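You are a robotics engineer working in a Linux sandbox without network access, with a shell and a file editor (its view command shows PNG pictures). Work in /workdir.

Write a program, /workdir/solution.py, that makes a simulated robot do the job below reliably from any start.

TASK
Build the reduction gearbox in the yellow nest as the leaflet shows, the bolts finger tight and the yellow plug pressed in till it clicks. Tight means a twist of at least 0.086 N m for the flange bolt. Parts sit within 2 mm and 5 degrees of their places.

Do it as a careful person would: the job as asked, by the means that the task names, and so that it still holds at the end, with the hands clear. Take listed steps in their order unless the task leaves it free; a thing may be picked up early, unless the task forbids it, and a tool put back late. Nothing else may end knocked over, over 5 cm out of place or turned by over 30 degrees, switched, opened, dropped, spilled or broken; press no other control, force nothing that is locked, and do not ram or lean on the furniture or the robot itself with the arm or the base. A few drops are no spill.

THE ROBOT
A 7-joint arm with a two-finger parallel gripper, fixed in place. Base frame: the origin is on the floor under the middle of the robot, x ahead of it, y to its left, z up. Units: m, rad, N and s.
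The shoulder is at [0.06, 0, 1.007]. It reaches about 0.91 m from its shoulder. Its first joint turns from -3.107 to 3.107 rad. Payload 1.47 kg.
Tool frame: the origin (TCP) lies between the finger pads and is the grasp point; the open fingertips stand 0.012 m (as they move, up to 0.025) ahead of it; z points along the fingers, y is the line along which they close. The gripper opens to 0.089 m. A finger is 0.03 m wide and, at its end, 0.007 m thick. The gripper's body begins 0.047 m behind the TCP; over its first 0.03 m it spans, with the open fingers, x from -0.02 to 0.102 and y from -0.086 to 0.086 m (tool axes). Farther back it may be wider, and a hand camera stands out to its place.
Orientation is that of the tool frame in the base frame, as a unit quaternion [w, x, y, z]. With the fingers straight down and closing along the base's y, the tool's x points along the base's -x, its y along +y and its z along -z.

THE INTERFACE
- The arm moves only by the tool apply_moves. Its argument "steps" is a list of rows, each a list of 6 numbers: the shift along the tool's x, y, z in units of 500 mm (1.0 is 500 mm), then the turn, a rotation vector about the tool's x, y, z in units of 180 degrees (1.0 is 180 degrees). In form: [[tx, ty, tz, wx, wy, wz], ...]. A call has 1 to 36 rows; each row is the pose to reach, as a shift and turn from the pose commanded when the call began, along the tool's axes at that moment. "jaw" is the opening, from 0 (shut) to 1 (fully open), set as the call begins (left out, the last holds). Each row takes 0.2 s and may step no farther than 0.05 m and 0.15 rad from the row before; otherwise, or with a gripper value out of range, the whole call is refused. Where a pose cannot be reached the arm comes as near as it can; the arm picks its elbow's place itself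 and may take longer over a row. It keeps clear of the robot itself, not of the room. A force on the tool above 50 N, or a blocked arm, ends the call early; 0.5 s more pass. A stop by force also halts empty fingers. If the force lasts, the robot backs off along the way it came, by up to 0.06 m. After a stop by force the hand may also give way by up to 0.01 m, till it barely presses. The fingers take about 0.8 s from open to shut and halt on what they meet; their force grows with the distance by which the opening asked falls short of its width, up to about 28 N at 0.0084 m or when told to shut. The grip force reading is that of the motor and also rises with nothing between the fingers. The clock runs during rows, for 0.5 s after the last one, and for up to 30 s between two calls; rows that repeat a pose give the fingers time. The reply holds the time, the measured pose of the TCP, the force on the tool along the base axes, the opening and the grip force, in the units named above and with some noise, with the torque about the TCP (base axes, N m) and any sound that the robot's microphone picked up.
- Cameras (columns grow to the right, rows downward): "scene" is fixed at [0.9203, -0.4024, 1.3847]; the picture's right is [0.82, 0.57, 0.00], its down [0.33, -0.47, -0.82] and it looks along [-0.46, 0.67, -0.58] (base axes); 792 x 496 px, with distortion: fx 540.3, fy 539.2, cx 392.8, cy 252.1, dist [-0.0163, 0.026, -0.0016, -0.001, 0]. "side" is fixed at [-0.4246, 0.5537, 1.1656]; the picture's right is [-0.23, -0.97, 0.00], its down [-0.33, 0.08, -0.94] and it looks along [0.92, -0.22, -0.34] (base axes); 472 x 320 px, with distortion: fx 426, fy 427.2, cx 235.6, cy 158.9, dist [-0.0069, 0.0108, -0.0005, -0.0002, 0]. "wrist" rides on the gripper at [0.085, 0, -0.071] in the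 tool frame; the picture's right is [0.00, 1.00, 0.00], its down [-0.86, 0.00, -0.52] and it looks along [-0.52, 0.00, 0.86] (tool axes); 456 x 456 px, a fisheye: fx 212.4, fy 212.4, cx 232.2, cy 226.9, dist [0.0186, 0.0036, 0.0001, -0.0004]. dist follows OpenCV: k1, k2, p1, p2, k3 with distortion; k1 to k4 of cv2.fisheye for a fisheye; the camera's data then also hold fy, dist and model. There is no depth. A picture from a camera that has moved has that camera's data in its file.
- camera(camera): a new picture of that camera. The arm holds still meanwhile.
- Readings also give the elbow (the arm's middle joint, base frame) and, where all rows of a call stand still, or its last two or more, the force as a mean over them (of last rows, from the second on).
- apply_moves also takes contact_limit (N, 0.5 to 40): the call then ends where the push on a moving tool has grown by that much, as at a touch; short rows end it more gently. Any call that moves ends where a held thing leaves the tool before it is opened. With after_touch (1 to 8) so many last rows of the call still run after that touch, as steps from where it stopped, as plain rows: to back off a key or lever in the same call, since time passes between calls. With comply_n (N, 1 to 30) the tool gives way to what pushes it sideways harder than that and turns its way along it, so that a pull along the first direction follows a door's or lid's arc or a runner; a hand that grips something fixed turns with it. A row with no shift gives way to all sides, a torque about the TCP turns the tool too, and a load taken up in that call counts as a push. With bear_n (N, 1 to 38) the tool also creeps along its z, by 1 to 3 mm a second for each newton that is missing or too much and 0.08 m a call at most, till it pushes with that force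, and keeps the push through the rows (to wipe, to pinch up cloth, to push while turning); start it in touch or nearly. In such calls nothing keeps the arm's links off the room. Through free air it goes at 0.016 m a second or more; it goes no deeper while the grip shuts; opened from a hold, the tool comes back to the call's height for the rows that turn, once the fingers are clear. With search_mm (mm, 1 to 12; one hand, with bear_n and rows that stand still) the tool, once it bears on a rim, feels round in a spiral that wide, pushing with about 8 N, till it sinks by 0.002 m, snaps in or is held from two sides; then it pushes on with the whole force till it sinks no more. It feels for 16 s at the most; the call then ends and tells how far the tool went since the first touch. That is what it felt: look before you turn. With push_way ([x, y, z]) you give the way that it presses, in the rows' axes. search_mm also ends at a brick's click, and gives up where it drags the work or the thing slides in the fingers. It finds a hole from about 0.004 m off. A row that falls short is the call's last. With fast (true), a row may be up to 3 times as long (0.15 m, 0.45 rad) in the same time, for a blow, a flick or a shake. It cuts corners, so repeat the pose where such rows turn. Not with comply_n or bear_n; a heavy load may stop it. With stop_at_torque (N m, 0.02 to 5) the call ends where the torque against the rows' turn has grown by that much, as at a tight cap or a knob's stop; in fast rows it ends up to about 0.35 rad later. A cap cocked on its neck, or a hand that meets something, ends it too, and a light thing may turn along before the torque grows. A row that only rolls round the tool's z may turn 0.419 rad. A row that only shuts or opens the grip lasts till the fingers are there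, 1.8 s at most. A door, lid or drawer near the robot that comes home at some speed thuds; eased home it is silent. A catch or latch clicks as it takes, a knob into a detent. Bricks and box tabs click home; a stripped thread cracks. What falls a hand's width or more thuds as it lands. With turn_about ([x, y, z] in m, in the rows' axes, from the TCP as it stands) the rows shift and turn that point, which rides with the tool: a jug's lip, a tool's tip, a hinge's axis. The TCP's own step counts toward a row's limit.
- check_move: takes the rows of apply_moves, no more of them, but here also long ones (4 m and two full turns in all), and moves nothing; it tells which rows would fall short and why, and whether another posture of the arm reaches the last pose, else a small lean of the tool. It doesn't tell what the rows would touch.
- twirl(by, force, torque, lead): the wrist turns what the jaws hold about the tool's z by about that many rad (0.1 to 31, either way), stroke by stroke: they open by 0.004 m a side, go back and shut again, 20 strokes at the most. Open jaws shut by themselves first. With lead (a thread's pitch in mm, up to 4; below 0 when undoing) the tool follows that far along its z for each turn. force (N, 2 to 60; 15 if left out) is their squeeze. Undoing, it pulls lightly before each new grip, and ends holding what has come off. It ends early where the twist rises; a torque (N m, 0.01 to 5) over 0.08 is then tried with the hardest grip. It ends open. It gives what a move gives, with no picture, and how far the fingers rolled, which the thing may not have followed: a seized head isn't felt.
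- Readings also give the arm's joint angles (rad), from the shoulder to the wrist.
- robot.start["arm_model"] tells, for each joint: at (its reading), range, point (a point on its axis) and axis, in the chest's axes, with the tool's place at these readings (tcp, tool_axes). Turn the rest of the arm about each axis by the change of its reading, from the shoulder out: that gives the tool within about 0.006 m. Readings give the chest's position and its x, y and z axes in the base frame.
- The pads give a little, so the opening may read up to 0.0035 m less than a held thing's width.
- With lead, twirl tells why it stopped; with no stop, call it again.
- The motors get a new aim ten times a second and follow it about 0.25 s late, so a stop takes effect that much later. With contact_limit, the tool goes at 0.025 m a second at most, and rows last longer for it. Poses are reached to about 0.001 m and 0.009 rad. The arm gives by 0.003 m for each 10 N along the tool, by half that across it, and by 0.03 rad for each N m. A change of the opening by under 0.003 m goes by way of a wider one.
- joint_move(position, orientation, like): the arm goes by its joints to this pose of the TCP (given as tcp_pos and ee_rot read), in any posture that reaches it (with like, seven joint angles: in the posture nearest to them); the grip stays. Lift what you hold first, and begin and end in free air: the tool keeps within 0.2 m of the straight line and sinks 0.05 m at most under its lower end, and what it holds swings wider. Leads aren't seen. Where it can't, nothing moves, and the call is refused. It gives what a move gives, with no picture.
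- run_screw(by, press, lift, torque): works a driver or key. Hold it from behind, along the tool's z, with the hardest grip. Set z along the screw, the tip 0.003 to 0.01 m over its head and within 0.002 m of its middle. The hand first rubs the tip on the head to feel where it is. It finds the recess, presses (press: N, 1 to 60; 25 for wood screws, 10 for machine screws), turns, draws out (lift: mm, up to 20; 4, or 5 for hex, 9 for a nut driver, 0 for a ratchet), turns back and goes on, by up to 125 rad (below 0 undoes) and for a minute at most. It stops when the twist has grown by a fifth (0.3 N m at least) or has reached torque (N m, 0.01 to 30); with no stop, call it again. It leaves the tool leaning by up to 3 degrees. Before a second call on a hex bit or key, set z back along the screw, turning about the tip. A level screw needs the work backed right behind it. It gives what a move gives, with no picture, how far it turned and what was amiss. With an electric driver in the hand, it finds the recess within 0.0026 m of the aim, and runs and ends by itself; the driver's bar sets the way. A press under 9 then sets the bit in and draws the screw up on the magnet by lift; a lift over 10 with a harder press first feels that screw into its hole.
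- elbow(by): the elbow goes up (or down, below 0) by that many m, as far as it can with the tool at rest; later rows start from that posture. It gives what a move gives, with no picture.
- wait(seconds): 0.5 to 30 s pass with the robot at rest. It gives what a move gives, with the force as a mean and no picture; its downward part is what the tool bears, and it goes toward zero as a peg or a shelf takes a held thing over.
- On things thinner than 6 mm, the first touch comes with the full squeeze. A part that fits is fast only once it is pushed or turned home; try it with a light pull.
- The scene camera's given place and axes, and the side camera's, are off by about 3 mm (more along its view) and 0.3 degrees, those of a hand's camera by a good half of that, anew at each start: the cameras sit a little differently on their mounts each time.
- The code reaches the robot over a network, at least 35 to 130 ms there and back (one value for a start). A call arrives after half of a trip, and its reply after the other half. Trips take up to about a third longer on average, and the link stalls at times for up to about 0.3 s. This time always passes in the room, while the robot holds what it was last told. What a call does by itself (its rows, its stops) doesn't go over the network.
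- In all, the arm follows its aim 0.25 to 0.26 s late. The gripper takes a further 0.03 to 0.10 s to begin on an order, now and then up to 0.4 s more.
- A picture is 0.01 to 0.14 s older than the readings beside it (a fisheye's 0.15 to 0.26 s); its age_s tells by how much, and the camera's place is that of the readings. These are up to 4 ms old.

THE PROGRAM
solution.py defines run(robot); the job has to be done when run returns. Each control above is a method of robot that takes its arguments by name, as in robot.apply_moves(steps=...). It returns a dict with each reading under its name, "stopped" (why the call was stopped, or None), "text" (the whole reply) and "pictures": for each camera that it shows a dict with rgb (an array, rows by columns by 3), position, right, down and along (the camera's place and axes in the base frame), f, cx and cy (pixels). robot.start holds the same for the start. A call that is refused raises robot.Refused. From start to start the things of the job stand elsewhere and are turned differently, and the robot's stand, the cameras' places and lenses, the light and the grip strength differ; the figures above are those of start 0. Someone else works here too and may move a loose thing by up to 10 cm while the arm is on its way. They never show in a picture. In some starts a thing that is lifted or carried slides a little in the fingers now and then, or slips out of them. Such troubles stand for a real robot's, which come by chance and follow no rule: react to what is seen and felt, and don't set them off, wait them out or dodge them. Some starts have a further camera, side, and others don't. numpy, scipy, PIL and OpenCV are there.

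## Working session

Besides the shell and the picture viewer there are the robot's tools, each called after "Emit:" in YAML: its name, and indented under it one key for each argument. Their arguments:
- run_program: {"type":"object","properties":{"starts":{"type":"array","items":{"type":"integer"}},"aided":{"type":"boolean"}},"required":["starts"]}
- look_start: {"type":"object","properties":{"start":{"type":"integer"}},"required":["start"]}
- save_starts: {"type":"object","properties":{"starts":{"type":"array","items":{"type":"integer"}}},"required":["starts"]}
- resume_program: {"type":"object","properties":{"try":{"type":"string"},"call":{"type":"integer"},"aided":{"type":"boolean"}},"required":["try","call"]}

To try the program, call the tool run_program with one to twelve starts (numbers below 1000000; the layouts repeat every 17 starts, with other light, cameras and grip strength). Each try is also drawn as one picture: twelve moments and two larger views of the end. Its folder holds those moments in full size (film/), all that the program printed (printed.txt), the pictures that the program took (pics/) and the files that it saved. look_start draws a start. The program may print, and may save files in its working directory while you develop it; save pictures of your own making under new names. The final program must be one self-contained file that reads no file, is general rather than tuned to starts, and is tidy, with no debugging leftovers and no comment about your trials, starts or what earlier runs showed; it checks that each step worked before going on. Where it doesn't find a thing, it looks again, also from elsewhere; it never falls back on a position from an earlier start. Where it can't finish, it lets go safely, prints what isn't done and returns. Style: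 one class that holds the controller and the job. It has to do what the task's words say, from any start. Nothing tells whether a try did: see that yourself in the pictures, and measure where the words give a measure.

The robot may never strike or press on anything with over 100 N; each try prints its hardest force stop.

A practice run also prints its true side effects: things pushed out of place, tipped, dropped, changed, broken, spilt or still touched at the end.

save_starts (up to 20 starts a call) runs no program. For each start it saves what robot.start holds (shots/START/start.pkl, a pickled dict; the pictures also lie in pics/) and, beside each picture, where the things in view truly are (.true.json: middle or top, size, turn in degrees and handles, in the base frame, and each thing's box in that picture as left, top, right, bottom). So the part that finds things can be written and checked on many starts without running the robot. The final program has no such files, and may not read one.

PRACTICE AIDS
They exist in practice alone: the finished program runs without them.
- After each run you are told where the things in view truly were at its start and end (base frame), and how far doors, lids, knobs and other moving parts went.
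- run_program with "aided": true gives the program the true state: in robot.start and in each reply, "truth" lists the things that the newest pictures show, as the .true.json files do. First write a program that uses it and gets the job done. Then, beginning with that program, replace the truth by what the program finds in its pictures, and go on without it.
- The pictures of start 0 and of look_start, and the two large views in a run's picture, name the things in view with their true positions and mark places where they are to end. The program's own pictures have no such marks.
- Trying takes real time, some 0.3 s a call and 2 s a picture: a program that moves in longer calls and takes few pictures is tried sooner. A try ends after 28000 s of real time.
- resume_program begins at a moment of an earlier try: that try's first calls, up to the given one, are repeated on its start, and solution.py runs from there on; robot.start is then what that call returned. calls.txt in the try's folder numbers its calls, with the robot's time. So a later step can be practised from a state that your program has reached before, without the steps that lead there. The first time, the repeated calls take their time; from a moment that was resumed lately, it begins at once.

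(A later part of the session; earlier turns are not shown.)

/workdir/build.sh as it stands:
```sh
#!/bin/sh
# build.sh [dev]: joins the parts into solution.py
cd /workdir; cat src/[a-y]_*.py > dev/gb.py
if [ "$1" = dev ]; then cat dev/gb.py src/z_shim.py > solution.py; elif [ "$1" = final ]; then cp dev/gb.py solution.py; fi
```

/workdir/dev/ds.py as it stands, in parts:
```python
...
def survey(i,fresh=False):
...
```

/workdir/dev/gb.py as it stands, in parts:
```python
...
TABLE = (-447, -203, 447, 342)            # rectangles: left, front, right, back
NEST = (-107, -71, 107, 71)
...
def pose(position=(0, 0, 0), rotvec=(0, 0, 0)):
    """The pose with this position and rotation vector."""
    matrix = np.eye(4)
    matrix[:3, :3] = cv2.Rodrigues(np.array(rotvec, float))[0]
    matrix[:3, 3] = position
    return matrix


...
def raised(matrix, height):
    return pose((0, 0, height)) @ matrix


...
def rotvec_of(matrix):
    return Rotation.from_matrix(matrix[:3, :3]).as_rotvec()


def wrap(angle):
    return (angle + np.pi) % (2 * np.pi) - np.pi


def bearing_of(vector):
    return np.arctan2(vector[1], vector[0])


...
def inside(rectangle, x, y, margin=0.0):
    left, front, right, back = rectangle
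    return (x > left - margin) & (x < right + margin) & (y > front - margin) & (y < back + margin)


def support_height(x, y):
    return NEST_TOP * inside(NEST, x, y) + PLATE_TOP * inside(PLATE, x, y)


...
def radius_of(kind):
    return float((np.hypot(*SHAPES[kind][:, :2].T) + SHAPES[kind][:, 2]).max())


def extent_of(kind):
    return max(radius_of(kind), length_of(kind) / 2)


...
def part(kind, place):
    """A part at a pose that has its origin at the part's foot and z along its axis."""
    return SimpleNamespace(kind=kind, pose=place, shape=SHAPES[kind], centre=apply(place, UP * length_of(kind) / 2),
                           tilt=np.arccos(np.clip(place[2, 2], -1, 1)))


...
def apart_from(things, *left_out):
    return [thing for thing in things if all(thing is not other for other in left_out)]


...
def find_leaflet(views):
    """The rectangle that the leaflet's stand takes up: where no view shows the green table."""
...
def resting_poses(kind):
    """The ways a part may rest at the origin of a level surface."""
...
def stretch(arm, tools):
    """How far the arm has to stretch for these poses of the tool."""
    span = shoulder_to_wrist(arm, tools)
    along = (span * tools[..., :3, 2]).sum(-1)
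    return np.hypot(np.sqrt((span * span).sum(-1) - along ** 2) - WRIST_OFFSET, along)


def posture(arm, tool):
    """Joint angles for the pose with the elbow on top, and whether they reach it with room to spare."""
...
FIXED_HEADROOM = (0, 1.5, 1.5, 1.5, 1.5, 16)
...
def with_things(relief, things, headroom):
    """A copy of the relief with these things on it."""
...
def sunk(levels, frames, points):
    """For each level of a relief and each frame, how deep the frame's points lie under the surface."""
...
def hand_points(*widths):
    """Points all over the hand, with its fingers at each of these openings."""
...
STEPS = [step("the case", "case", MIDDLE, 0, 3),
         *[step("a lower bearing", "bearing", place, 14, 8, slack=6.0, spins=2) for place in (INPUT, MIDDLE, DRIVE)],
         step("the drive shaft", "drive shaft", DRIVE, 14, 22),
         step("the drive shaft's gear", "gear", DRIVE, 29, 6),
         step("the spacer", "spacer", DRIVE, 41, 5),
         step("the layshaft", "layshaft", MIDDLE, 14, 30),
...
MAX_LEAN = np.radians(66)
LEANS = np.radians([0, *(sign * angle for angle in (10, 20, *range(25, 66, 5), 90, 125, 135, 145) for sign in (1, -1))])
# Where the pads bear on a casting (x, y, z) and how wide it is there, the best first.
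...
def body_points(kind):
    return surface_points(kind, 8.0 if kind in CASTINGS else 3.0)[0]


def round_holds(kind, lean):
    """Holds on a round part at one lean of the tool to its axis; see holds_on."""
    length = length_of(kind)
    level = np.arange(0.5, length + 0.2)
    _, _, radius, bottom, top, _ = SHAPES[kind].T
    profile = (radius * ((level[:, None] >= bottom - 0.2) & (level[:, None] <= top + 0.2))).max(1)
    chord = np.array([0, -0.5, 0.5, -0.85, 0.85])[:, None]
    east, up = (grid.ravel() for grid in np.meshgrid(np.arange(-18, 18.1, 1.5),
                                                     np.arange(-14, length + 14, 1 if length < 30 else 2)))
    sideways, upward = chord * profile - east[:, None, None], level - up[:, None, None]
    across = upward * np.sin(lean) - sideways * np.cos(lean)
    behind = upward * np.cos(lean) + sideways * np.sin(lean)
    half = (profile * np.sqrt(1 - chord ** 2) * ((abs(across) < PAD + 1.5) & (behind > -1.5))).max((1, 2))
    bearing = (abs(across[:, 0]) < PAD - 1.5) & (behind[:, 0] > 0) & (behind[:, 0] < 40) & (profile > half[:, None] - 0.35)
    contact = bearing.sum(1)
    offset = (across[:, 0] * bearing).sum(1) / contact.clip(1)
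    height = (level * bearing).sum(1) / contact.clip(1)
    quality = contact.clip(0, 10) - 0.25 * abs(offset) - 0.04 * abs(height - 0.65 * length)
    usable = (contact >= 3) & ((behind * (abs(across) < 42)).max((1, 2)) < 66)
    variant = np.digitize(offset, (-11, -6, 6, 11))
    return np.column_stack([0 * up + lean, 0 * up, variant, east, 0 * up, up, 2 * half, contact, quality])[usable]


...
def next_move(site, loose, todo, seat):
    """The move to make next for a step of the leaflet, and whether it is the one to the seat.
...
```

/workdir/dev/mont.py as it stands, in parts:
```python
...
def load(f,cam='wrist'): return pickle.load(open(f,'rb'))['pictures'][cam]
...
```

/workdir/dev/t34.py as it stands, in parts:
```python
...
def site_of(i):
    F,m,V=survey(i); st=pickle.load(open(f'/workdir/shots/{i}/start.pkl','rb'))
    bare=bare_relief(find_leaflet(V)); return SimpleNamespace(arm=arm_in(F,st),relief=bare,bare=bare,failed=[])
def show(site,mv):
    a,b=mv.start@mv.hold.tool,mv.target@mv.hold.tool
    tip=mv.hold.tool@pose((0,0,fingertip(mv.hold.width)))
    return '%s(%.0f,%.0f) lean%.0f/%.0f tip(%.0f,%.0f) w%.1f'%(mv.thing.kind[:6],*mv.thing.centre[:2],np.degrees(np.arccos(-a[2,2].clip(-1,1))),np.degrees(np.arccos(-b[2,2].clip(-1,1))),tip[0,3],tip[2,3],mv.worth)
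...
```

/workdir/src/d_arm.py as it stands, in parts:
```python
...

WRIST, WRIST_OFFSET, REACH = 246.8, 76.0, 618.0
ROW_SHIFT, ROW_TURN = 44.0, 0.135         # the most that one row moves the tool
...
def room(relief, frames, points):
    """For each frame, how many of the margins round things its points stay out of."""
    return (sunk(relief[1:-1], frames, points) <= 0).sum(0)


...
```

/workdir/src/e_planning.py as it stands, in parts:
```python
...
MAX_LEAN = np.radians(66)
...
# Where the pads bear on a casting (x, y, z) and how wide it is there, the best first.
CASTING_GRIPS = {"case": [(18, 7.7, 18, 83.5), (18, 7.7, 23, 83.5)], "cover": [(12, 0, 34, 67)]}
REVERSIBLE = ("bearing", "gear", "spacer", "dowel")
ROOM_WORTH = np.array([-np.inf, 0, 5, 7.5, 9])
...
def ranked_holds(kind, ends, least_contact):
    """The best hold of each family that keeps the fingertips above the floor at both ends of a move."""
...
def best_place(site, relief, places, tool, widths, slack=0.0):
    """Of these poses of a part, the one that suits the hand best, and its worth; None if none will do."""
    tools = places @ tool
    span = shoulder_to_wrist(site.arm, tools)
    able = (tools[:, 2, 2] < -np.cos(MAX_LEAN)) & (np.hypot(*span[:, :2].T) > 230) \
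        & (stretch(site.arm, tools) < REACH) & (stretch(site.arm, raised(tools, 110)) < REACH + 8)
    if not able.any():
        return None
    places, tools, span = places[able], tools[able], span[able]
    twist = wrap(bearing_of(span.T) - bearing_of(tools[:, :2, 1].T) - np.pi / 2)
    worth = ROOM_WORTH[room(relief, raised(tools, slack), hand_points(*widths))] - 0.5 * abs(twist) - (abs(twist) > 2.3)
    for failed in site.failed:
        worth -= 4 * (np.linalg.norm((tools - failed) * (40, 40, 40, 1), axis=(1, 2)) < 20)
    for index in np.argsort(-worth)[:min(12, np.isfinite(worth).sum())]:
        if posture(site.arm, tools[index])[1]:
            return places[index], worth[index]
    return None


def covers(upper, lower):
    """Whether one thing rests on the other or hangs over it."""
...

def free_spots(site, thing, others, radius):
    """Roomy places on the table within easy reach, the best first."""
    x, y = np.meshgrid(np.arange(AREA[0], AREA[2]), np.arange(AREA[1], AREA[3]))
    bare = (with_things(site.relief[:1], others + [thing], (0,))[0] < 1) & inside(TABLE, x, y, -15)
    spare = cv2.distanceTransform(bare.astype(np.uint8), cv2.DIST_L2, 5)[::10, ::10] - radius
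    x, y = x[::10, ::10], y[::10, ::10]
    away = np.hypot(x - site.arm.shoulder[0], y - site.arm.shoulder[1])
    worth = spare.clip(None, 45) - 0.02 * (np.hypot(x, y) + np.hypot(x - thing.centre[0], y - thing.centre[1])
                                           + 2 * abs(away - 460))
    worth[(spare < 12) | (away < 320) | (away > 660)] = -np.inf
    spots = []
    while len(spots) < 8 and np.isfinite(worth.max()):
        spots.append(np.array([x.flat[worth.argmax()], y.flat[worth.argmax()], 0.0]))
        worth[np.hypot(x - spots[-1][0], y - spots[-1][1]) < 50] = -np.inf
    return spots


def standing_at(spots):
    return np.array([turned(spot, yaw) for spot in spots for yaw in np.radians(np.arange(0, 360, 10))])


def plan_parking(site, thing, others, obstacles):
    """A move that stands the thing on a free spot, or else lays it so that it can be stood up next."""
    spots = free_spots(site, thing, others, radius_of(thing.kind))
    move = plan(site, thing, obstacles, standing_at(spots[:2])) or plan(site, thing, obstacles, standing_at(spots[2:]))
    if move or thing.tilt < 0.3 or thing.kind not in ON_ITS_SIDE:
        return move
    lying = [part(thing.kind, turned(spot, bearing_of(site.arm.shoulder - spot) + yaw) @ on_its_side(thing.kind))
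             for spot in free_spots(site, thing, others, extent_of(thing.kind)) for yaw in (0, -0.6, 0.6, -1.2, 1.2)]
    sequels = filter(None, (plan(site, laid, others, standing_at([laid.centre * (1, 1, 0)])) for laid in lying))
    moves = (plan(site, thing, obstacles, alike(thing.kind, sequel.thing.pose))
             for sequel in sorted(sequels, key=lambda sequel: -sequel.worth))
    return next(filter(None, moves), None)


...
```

```bash
cd /workdir && python3 - <<'E'
p='/workdir/src/e_planning.py'; s=open(p).read()
s=s.replace("LEANS = np.radians([0, *(sign * angle for angle in (10, 20, *range(25, 66, 5), 90, 125, 135, 145) for sign in (1, -1))])",
"LEANS = np.radians([0, *(sign * angle for sign in (1, -1)\n                         for angle in (10, *range(20, 66, 5), 80, 90, 100, 115, 125, 135, 145))])")
s=s.replace("    variant = np.digitize(offset, (-11, -6, 6, 11))\n","    variant = np.round(offset / (3 if abs(np.sin(2 * lean)) < 0.1 else 8))\n")
open(p,'w').write(s)
E
./build.sh; cat > dev/t37.py <<'E'
from t34 import *
import gb
def clash(t,others,site):
    if not inside(TABLE,*t.centre[:2],-15): return True
    R=with_things(site.relief[1:2],others,(0,)); P=body_points(t.kind)
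    return sunk(R,[raised(t.pose,2.5)],P)[0,0]>0
rng=np.random.default_rng(int(sys.argv[1])); sites={}; fails=0; N=int(sys.argv[2]); hist={}
for trial in range(N):
    i=int(rng.integers(17)); site=sites[i]=sites.get(i) or site_of(i); 
    if len(sites)>3: sites.pop(next(iter(sites)))
    loose=[part(k,p) for k,p in pickle.load(open(f'data/found{i}.pkl','rb'))]
    loose=[t for t in loose if not inside(NEST,*t.centre[:2])]; k=int(rng.integers(1,20)); case=pose((0,0,12)); built=[]
    for todo in STEPS[:k]:
        built.append(part(todo.kind,case@todo.seat)); c=sorted((t for t in loose if t.kind==todo.kind),key=lambda t:np.linalg.norm(t.centre-site.arm.shoulder))
        loose=apart_from(loose,*c[:1])
    todo=STEPS[k]; site.relief=with_things(site.bare,built,FIXED_HEADROOM); loose=[t for t in loose if t.kind!=todo.kind]
    while True:
        xy=rng.uniform((-400,-190),(430,130)); ps=resting_poses(todo.kind); ps=[p for p in ps if abs(p[2,3]-12)>.1 or p[2,2]<.9]; ps=[p for p in ps if p[2,3]>-1]
        t=part(todo.kind,pose((*xy,support_height(*xy)))@ps[rng.integers(len(ps)) if rng.random()<.8 else 0])
        if not clash(t,loose+built,site) and np.hypot(*(xy-site.arm.shoulder[:2]))<760: break
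    loose.append(t); t0=time.time(); out=[]
    for n in range(8):
        mv,final=next_move(site,loose,todo,case@todo.seat)
        if mv is None or final: break
        out.append(show(site,mv)); loose=apart_from(loose,mv.thing)+[part(mv.thing.kind,mv.target)]
    hist[n]=hist.get(n,0)+1
    if not final or n>3: print('L',i,'step',k,t.kind,t.centre.round(),'axis',t.pose[:3,2].round(1),'S',site.arm.shoulder[:2].round(),'FAIL' if not final else '',out,'%.0fs'%(time.time()-t0),flush=True)
print(hist)
E
(OMP_NUM_THREADS=1 timeout 560 python3 dev/t34.py q 15 > /tmp/a.txt 2>&1; OMP_NUM_THREADS=1 timeout 480 python3 dev/t37.py 1 60 >> /tmp/a.txt 2>&1 ) & OMP_NUM_THREADS=1 timeout 520 python3 dev/t37.py 2 60 > /tmp/b.txt 2>&1; wait; cat /tmp/a.txt /tmp/b.txt
```

```text
15 21 moves 24s PARK laysha(-12,-21) lean0/0 tip(0,34) w23.4->(-70,-130) | PARK input (441,-45) lean0/0 tip(-3,64) w21.0->(-195,-56) | PARK input (-190,-100) lean30/60 tip(2,64) w15.7->(-120,-130) | bearin(123,-35) lean35/35 tip(10,13) w5.7 | PARK dowel(-52,100) lean10/10 tip(0,11) w17.2->(-205,-51) | PARK dowel(-210,-60) lean65/25 tip(-10,9) w9.5->(-200,-120) | FAIL the cover[(array([-324.,  212.,   27.]), np.float64(0.0))]
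L 14 step 11 bearing [-126.   62.   14.] axis [0.9 0.5 0. ] S [  62. -455.] FAIL ['bearin(-126,62) lean0/0 tip(0,2) w21.5', 'bearin(-200,-130) lean0/0 tip(2,6) w23.4', 'bearin(-300,-120) lean0/0 tip(2,6) w23.3', 'bearin(-310,-50) lean0/0 tip(2,6) w23.1', 'bearin(-310,-130) lean0/0 tip(2,6) w23.4', 'bearin(-180,-120) lean0/0 tip(2,6) w23.4', 'bearin(-280,-70) lean0/0 tip(2,6) w23.4', 'bearin(-340,-120) lean0/0 tip(2,6) w23.4'] 43s
L 6 step 2 bearing [132.  83.  14.] axis [ 0.3 -1.   0. ] S [  12. -456.] FAIL ['bolt(174,89) lean0/0 tip(0,64) w19.6', 'bearin(132,83) lean0/0 tip(0,2) w20.3', 'bearin(-310,-120) lean0/0 tip(2,6) w22.8', 'bearin(-240,-110) lean0/0 tip(2,6) w22.7', 'bearin(-310,-120) lean0/0 tip(2,6) w22.8', 'bearin(-240,-110) lean0/0 tip(2,6) w22.7', 'bearin(-310,-120) lean0/0 tip(2,6) w22.8', 'bearin(-240,-110) lean0/0 tip(2,6) w22.7'] 38s
L 7 step 10 bearing [203. -73.  14.] axis [-0.7 -0.7  0. ] S [  13. -555.] FAIL ['bearin(203,-73) lean10/10 tip(4,22) w4.2', 'bearin(-250,-120) lean0/0 tip(2,6) w23.3', 'bearin(-180,-90) lean0/0 tip(2,6) w23.1', 'bearin(-250,-120) lean0/0 tip(2,6) w23.3', 'bearin(-180,-90) lean0/0 tip(2,6) w23.1', 'bearin(-250,-120) lean0/0 tip(2,6) w23.3', 'bearin(-180,-90) lean0/0 tip(2,6) w23.1', 'bearin(-250,-120) lean0/0 tip(2,6) w23.3'] 35s
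L 1 step 2 bearing [-223. -148.   14.] axis [-1.   0.3  0. ] S [  63. -506.] FAIL ['bearin(-223,-148) lean0/0 tip(2,6) w23.1', 'bearin(-70,-130) lean0/0 tip(2,6) w23.4', 'bearin(200,-110) lean0/0 tip(2,6) w23.4', 'bearin(-70,-130) lean0/0 tip(2,6) w23.4', 'bearin(200,-110) lean0/0 tip(2,6) w23.4', 'bearin(-70,-130) lean0/0 tip(2,6) w23.4', 'bearin(200,-110) lean0/0 tip(2,6) w23.4', 'bearin(-70,-130) lean0/0 tip(2,6) w23.4'] 37s
L 0 step 1 bearing [ 169. -140.   14.] axis [-0.7  0.7  0. ] S [ -87. -606.] FAIL ['bearin(169,-140) lean0/0 tip(2,6) w22.8', 'bearin(110,-120) lean0/0 tip(2,6) w23.4', 'bearin(-270,-120) lean0/0 tip(2,6) w23.4', 'bearin(110,-130) lean0/0 tip(2,6) w23.4', 'bearin(-270,-120) lean0/0 tip(2,6) w23.4', 'bearin(110,-130) lean0/0 tip(2,6) w23.4', 'bearin(-270,-120) lean0/0 tip(2,6) w23.4', 'bearin(110,-130) lean0/0 tip(2,6) w23.4'] 37s
L 2 step 1 bearing [-332. -121.   14.] axis [1. 0. 0.] S [  13. -556.] FAIL ['bearin(-332,-121) lean0/0 tip(2,6) w23.0', 'bearin(-90,-130) lean0/0 tip(2,6) w23.3', 'bearin(-260,-120) lean0/0 tip(2,6) w23.1', 'bearin(-90,-130) lean0/0 tip(2,6) w23.3', 'bearin(-260,-120) lean0/0 tip(2,6) w23.1', 'bearin(-90,-130) lean0/0 tip(2,6) w23.3', 'bearin(-260,-120) lean0/0 tip(2,6) w23.1', 'bearin(-90,-130) lean0/0 tip(2,6) w23.3'] 39s
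L 14 step 1 bearing [-303. -154.   14.] axis [-0.9 -0.5  0. ] S [  62. -455.] FAIL ['bearin(-303,-154) lean0/0 tip(2,6) w22.8', 'bearin(-280,-80) lean0/0 tip(2,6) w23.4', 'bearin(-220,-110) lean0/0 tip(2,6) w23.4', 'bearin(-290,-100) lean0/0 tip(2,6) w23.4', 'bearin(-220,-110) lean0/0 tip(2,6) w23.4', 'bearin(-290,-100) lean0/0 tip(2,6) w23.4', 'bearin(-220,-110) lean0/0 tip(2,6) w23.4', 'bearin(-290,-100) lean0/0 tip(2,6) w23.4'] 40s
L 16 step 2 bearing [124.   7.  14.] axis [-0.9 -0.5  0. ] S [ -37. -506.] FAIL [] 15s
L 13 step 10 bearing [-346. -173.   14.] axis [-1.  -0.3  0. ] S [ -38. -506.] FAIL ['bearin(-346,-173) lean0/0 tip(2,6) w22.9', 'bearin(-370,-100) lean0/0 tip(2,6) w23.4', 'bearin(-270,-110) lean0/0 tip(2,6) w23.4', 'bearin(-350,-120) lean0/0 tip(2,6) w23.4', 'bearin(-270,-110) lean0/0 tip(2,6) w23.4', 'bearin(-350,-120) lean0/0 tip(2,6) w23.4', 'bearin(-270,-110) lean0/0 tip(2,6) w23.4', 'bearin(-350,-120) lean0/0 tip(2,6) w23.4'] 39s
L 15 step 3 bearing [ 131. -175.   14.] axis [1. 0. 0.] S [ 112. -456.] FAIL ['bearin(131,-175) lean0/0 tip(0,2) w17.5', 'bearin(-170,-40) lean0/0 tip(2,6) w23.4', 'bearin(-240,-70) lean0/0 tip(2,6) w23.4', 'bearin(-300,-120) lean0/0 tip(2,6) w23.4', 'bearin(-220,-50) lean0/0 tip(2,6) w23.4', 'bearin(-270,-120) lean0/0 tip(2,6) w23.4', 'bearin(-220,-60) lean0/0 tip(2,6) w23.4', 'bearin(-270,-120) lean0/0 tip(2,6) w23.4'] 44s
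{0: 33, 7: 9, 2: 6, 1: 10, 3: 2}
L 5 step 12 bearing [340.  58.  14.] axis [-1.   0.3  0. ] S [  63. -506.] FAIL [] 12s
L 1 step 2 bearing [223.  -6.  36.] axis [ 0.9 -0.5  0. ] S [  63. -506.] FAIL ['bearin(223,-6) lean0/0 tip(2,6) w22.8', 'bearin(200,-110) lean0/0 tip(2,6) w23.4', 'bearin(-70,-130) lean0/0 tip(2,6) w23.4', 'bearin(200,-110) lean0/0 tip(2,6) w23.4', 'bearin(-70,-130) lean0/0 tip(2,6) w23.4', 'bearin(200,-110) lean0/0 tip(2,6) w23.4', 'bearin(-70,-130) lean0/0 tip(2,6) w23.4', 'bearin(200,-110) lean0/0 tip(2,6) w23.4'] 39s
L 8 step 3 bearing [-352.  124.   14.] axis [0.3 1.  0. ] S [  63. -506.] FAIL ['bearin(-352,124) lean30/30 tip(2,-10) w6.1', 'bearin(-260,-120) lean0/0 tip(2,6) w23.3', 'bearin(-220,-50) lean0/0 tip(2,6) w23.1', 'bearin(-250,-120) lean0/0 tip(2,6) w23.3', 'bearin(-220,-50) lean0/0 tip(2,6) w23.1', 'bearin(-250,-120) lean0/0 tip(2,6) w23.3', 'bearin(-220,-50) lean0/0 tip(2,6) w23.1', 'bearin(-250,-120) lean0/0 tip(2,6) w23.3'] 38s
L 12 step 11 bearing [102. 120.  14.] axis [-0.5  0.9  0. ] S [  62. -456.] FAIL ['bearin(102,120) lean0/0 tip(-2,19) w14.1', 'bearin(-170,-10) lean0/0 tip(2,6) w23.4', 'bearin(-280,-120) lean0/0 tip(2,6) w23.4', 'bearin(-240,-50) lean0/0 tip(2,6) w23.4', 'bearin(-310,-120) lean0/0 tip(2,6) w23.4', 'bearin(-240,-50) lean0/0 tip(2,6) w23.4', 'bearin(-310,-120) lean0/0 tip(2,6) w23.4', 'bearin(-240,-50) lean0/0 tip(2,6) w23.4'] 42s
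L 12 step 11 bearing [-176.   39.   14.] axis [ 0.7 -0.7  0. ] S [  62. -456.] FAIL ['bearin(-176,39) lean0/0 tip(0,2) w20.6', 'bearin(-260,-60) lean0/0 tip(2,6) w23.4', 'bearin(-310,-120) lean0/0 tip(2,6) w23.4', 'bearin(-240,-50) lean0/0 tip(2,6) w23.4', 'bearin(-310,-120) lean0/0 tip(2,6) w23.4', 'bearin(-240,-50) lean0/0 tip(2,6) w23.4', 'bearin(-310,-120) lean0/0 tip(2,6) w23.4', 'bearin(-240,-50) lean0/0 tip(2,6) w23.4'] 41s
L 13 step 13 dowel [-218.  111.    6.] axis [ 0.3 -1.   0. ] S [ -38. -506.] FAIL [] 6s
L 4 step 1 bearing [ 385. -155.   14.] axis [0. 1. 0.] S [ 112. -456.]  ['bearin(385,-155) lean0/0 tip(-4,6) w21.6', 'bearin(-170,-40) lean0/0 tip(2,6) w23.4', 'bearin(-240,-70) lean0/0 tip(2,6) w23.4', 'bearin(-280,-130) lean0/0 tip(2,6) w23.4', 'bearin(-220,-70) lean30/60 tip(-4,16) w8.5'] 19s
L 9 step 12 bearing [-197.  103.   14.] axis [ 0.5 -0.9  0. ] S [  70. -438.]  ['bearin(-197,103) lean0/0 tip(2,6) w23.3', 'bearin(-310,-90) lean0/0 tip(2,6) w23.1', 'bearin(-260,-130) lean0/0 tip(2,6) w23.4', 'bearin(-320,-100) lean30/60 tip(-4,16) w8.6'] 14s
L 13 step 10 bearing [-356.  -84.   14.] axis [0.7 0.7 0. ] S [ -38. -506.] FAIL ['bearin(-356,-84) lean0/0 tip(2,6) w22.7', 'bearin(-300,-130) lean0/0 tip(2,6) w23.4', 'bearin(-330,-70) lean0/0 tip(2,6) w23.4', 'bearin(-370,-130) lean0/0 tip(2,6) w23.4', 'bearin(-310,-80) lean0/0 tip(2,6) w23.4', 'bearin(-370,-130) lean0/0 tip(2,6) w23.4', 'bearin(-310,-80) lean0/0 tip(2,6) w23.4', 'bearin(-370,-130) lean0/0 tip(2,6) w23.4'] 38s
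L 16 step 1 bearing [  -6. -120.   14.] axis [0.3 1.  0. ] S [ -37. -506.] FAIL ['bearin(-6,-120) lean0/0 tip(4,19) w16.1', 'bearin(-220,-80) lean0/0 tip(2,6) w23.1', 'bearin(-290,-70) lean0/0 tip(2,6) w23.4', 'bearin(-280,-130) lean0/0 tip(2,6) w23.3', 'bearin(-310,-70) lean0/0 tip(2,6) w23.1', 'bearin(-270,-130) lean0/0 tip(2,6) w23.3', 'bearin(-320,-60) lean0/0 tip(2,6) w23.1', 'bearin(-280,-120) lean0/0 tip(2,6) w23.3'] 35s
L 6 step 3 bearing [367.  17.  36.] axis [0.5 0.9 0. ] S [  12. -456.] FAIL ['bearin(367,17) lean10/10 tip(-2,11) w16.9', 'bearin(280,-130) lean25/25 tip(-4,8) w17.5', 'bearin(-260,-100) lean0/0 tip(2,6) w22.8', 'bearin(-330,-120) lean0/0 tip(2,6) w23.1', 'bearin(-260,-100) lean0/0 tip(2,6) w22.8', 'bearin(-330,-120) lean0/0 tip(2,6) w23.1', 'bearin(-260,-100) lean0/0 tip(2,6) w22.8', 'bearin(-330,-120) lean0/0 tip(2,6) w23.1'] 30s
L 0 step 14 dowel [188.  56.   6.] axis [1. 0. 0.] S [ -87. -606.] FAIL [] 6s
L 4 step 2 bearing [274. -87.  14.] axis [0. 1. 0.] S [ 112. -456.]  ['bearin(274,-87) lean0/0 tip(2,6) w23.2', 'bearin(-170,-40) lean0/0 tip(2,6) w23.4', 'bearin(-240,-70) lean0/0 tip(2,6) w23.4', 'bearin(-280,-130) lean0/0 tip(2,6) w23.4', 'bearin(-220,-70) lean30/60 tip(-4,16) w8.5'] 27s
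{0: 20, 3: 1, 1: 11, 2: 18, 7: 7, 5: 2, 4: 1}
```

```bash
cd /workdir && python3 - <<'E'
p='/workdir/src/e_planning.py'; s=open(p).read()
s=s.replace('''    for index in np.argsort(-worth)[:min(12, np.isfinite(worth).sum())]:
        if posture(site.arm, tools[index])[1]:
            return places[index], worth[index]
    return None''','''    while np.isfinite(worth.max()):
        index = worth.argmax()
        if posture(site.arm, tools[index])[1]:
            return places[index], worth[index]
        worth[(abs(wrap(twist - twist[index])) < 0.15) & (np.linalg.norm(span - span[index], axis=1) < 150)] = -np.inf
    return None''')
s=s.replace('''    spots = free_spots(site, thing, others, radius_of(thing.kind))
''','''    spots = free_spots(site, others + [thing] * int(thing.tilt < 0.3), thing, radius_of(thing.kind))
''')
s=s.replace("def free_spots(site, thing, others, radius):","def free_spots(site, things, thing, radius):").replace("with_things(site.relief[:1], others + [thing], (0,))","with_things(site.relief[:1], things, (0,))")
s=s.replace("for spot in free_spots(site, thing, others, extent_of(thing.kind))","for spot in free_spots(site, others, thing, extent_of(thing.kind))")
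open(p,'w').write(s)
E
./build.sh; cat > dev/t36.py <<'E'
from t34 import *
for i in (15,12,4,3):
    site=site_of(i); loose=[part(k,p) for k,p in pickle.load(open(f'data/found{i}.pkl','rb'))]
    d=[t for t in loose if t.kind=='cover'][0]; print(i,d.centre,'yaw',np.degrees(rotvec_of(d.pose)[2]),'az',np.degrees(bearing_of(d.centre-site.arm.shoulder)),find_leaflet(survey(i)[2]))
    if i!=15: continue
    for h in ranked_holds('cover',[(d.pose[None],1.5),(standing_at([(0,-100,0)]),1.5)],3):
        T=d.pose@h.tool; print(T[:3,2],round(float(stretch(site.arm,T))),round(float(stretch(site.arm,raised(T,110)))),sunk(site.relief,[T],hand_points(h.approach,h.width))[1],posture(site.arm,T)[1])
E
python3 dev/t36.py
```

```text
15 [-324.26  211.52   27.  ] yaw -16.025198333251737 az 123.2067806098163 (-178.0, 140.0, 248.0, 347.0)
[ 0. -0. -1.] 712 723 [-24.5] False
[-0.  0. -1.] 712 723 [-24.5] False
[-0.17  0.05 -0.98] 680 689 [-21.84] False
[ 0.17 -0.05 -0.98] 747 759 [-21.84] False
[-0.17  0.05 -0.98] 680 689 [-21.84] False
[ 0.17 -0.05 -0.98] 747 759 [-21.84] False
[-0.33  0.09 -0.94] 651 657 [-19.51] False
[ 0.33 -0.09 -0.94] 784 794 [-19.51] False
[-0.33  0.09 -0.94] 651 657 [4.33] False
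[ 0.33 -0.09 -0.94] 784 794 [-19.51] False
[ 0.41 -0.12 -0.91] 802 811 [-18.49] False
[-0.41  0.12 -0.91] 638 642 [-18.49] True
[-0.41  0.12 -0.91] 638 642 [22.66] True
[ 0.41 -0.12 -0.91] 802 811 [-18.49] False
[-0.48  0.14 -0.87] 626 629 [-10.66] True
[ 0.48 -0.14 -0.87] 820 828 [-17.57] False
[ 0.48 -0.14 -0.87] 820 828 [-17.57] False
[-0.48  0.14 -0.87] 626 629 [40.71] True
[-0.55  0.16 -0.82] 616 616 [7.6] True
[ 0.55 -0.16 -0.82] 838 845 [-16.77] False
[ 0.55 -0.16 -0.82] 838 845 [-16.77] False
[-0.55  0.16 -0.82] 616 616 [52.49] True
[-0.62  0.18 -0.77] 608 605 [31.14] True
[ 0.62 -0.18 -0.77] 855 861 [-16.09] False
[ 0.62 -0.18 -0.77] 855 861 [-16.09] False
[-0.62  0.18 -0.77] 608 605 [64.28] True
12 [-305.32  176.66   27.  ] yaw 105.4508067759323 az 120.18945128633348 (-214.0, 140.0, 212.0, 347.0)
4 [-288.32  178.78   27.  ] yaw 89.97142877728655 az 122.27056040581756 (-214.0, 144.0, 212.0, 347.0)
3 [-246.3    48.64   27.  ] yaw -2.986662750074573 az 118.78977161712147 (-218.0, 130.0, 208.0, 347.0)
```

```bash
cd /workdir && python3 - <<'E'
p='/workdir/src/e_planning.py'; s=open(p).read()
s=s.replace('''    able = (tools[:, 2, 2] < -np.cos(MAX_LEAN)) & (np.hypot(*span[:, :2].T) > 230) \\
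        & (stretch(site.arm, tools) < REACH) & (stretch(site.arm, raised(tools, 110)) < REACH + 8)
''','''    strain = np.maximum(stretch(site.arm, tools), stretch(site.arm, raised(tools, 100)) - 4) - REACH
    able = (tools[:, 2, 2] < -np.cos(MAX_LEAN)) & (np.hypot(*span[:, :2].T) > 230) & (strain < 13)
''')
s=s.replace('''    worth = ROOM_WORTH[room(relief, raised(tools, slack), hand_points(*widths))] - 0.5 * abs(twist) - (abs(twist) > 2.3)
''','''    worth = ROOM_WORTH[room(relief, raised(tools, slack), hand_points(*widths))] \\
        - 0.5 * abs(twist) - (abs(twist) > 2.3) - 0.6 * strain[able].clip(0)
''')
s=s.replace('"cover": [(12, 0, 34, 67)]}','"cover": [(12, 0, 34, 67), (20, 0, 34, 67)]}')
open(p,'w').write(s)
p='/workdir/src/d_arm.py'; s=open(p).read()
s=s.replace("246.8, 76.0, 618.0","246.8, 76.0, 613.0")
open(p,'w').write(s)
E
./build.sh; (OMP_NUM_THREADS=1 timeout 560 python3 dev/t34.py q 15 > /tmp/a.txt 2>&1; OMP_NUM_THREADS=1 timeout 480 python3 dev/t37.py 1 60 >> /tmp/a.txt 2>&1 ) & OMP_NUM_THREADS=1 timeout 520 python3 dev/t37.py 2 60 > /tmp/b.txt 2>&1; wait; cat /tmp/a.txt /tmp/b.txt | cut -c1-420
```

```text
15 25 moves 21s PARK laysha(-12,-21) lean0/0 tip(0,34) w23.4->(-70,-130) | PARK input (441,-45) lean0/0 tip(-3,64) w21.0->(-195,-56) | PARK input (-190,-100) lean30/60 tip(2,64) w15.6->(-180,-100) | bearin(123,-35) lean35/35 tip(10,13) w5.7 | PARK dowel(-52,100) lean10/10 tip(0,11) w17.2->(-205,-51) | PARK dowel(-210,-60) lean65/25 tip(-10,9) w9.5->(-200,-110) | cover(-324,212) lean30/30 tip(16,27) w2.7
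L 16 step 2 bearing [124.   7.  14.] axis [-0.9 -0.5  0. ] S [ -37. -506.] FAIL [] 17s
{0: 33, 1: 18, 2: 6, 3: 3}
L 5 step 12 bearing [340.  58.  14.] axis [-1.   0.3  0. ] S [  63. -506.] FAIL [] 11s
L 13 step 13 dowel [-218.  111.    6.] axis [ 0.3 -1.   0. ] S [ -38. -506.] FAIL [] 6s
L 0 step 14 dowel [188.  56.   6.] axis [1. 0. 0.] S [ -87. -606.] FAIL [] 5s
{0: 20, 1: 16, 2: 24}
```

```bash
cd /workdir && ls runs/017_start6 | head -30; head -c 1500 runs/017_start6/calls.txt; echo; cat runs/0*/printed.txt | grep -o -i -E "stopped[^|]*|[^|]*out of reach[^|]*|heard[^|]*|fingers rolled[^|]*|bear[a-z]*: [^|]*" | sed -E 's/[-0-9.]+/N/g' | sort | uniq -c | sort -rn | head -20
```

```text
calls.txt
cov_after.pkl
cov_over.pkl
d0_after.pkl
d0_hand.pkl
d0_over.pkl
d1_after.pkl
d1_hand.pkl
d1_over.pkl
end_after.pkl
film
film.png
pics
plug_after.pkl
plug_hand.pkl
plug_over.pkl
printed.txt
solution.py
t0_after.pkl
t0_hand.pkl
t0_over.pkl
t1_after.pkl
t1_hand.pkl
t1_over.pkl
t2_after.pkl
t2_hand.pkl
t2_over.pkl
1 2.7 s joint_move
2 2.8 s camera
3 3.7 s apply_moves
4 5.5 s apply_moves
5 7.2 s apply_moves
6 8.5 s apply_moves
7 10.2 s joint_move
8 11.8 s apply_moves
9 13.8 s apply_moves
10 15.4 s apply_moves
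11 16.8 s apply_moves
12 18.5 s apply_moves
13 19.5 s apply_moves
14 22.0 s joint_move
15 23.4 s apply_moves
16 23.4 s camera
17 25.6 s joint_move
18 27.7 s apply_moves
19 28.9 s apply_moves
20 30.6 s apply_moves
21 31.8 s apply_moves
22 33.5 s apply_moves
23 33.6 s camera
24 35.6 s joint_move
25 38.1 s apply_moves
26 38.2 s camera
27 39.8 s apply_moves
28 41.4 s apply_moves
29 42.7 s apply_moves
30 44.3 s apply_moves
31 44.3 s camera
32 46.2 s joint_move
33 47.2 s apply_moves
34 48.3 s apply_moves
35 50.1 s apply_moves
36 51.2 s apply_moves
37 53.0 s apply_moves
38 53.0 s camera
39 54.8 s joint_move
40 56.6 s apply_moves
41 56.6 s camera
42 57.9 s apply_moves
43 59.4 s apply_moves
44 60.8 s apply_moves
45 62.4 s apply_moves
46 62.4 s camera
47 64.3 s joint_move
48 64.4 s camera
49 65.8 s apply_moves
50 67.8 s apply_moves
51 69.5 s apply_moves
52 71.4 s apply_moves
53 73.6 s joint_move
54 76.1 s apply_moves
55 76.2 s camera
56 77.3 s apply_moves
57 78.9 s apply_moves
58 80.5 s apply_moves
59 82.3 s apply_moves
60 82.3 s camera
61 83.1 s apply_moves
62 85.6 s joint_move
63 87.0 s apply_moves
64 87.0 s camera
65 89.7 s joint_move
66 91.8 s apply_moves
67 93.0 s apply_moves
68 94.8 s apply_moves
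69 95.7 s apply_moves
70 97.6 s apply_moves
71 97.7 s camera
72 99.7 s joint_move
73 101.2
      8 fingers rolled: N 
      6 stopped: the jaws are shut, and hold nothing
      4 stopped in row N: the force on the tool changed by as much as was asked; the commanded pose now lies on the row's line, as far along as the tool got
      4 out of reach, approached as far as the arm can: row N (row N: joint N at its end (N is at the shoulder); short by N m and N rad)
      3 stopped in row N: the held thing left the tool; the commanded pose is now the measured one
      1 stopped: the twist at the wrist rose to the torque asked for
      1 stopped', 'text', 'clock', 'tcp_pos', 'ee_rot', 'wrist_force', 'mean force', 'ft_torque', 'width', 'gripper_force', 'joint angles', 'elbow', "joints allow a turn about the tool's z of", 'chest position', 'chest axes', 'truth', 'pictures'])
      1 out of reach, approached as far as the arm can: row N (row N: the arm is stretched; short by N m and N rad)
      1 heard: snap']
```

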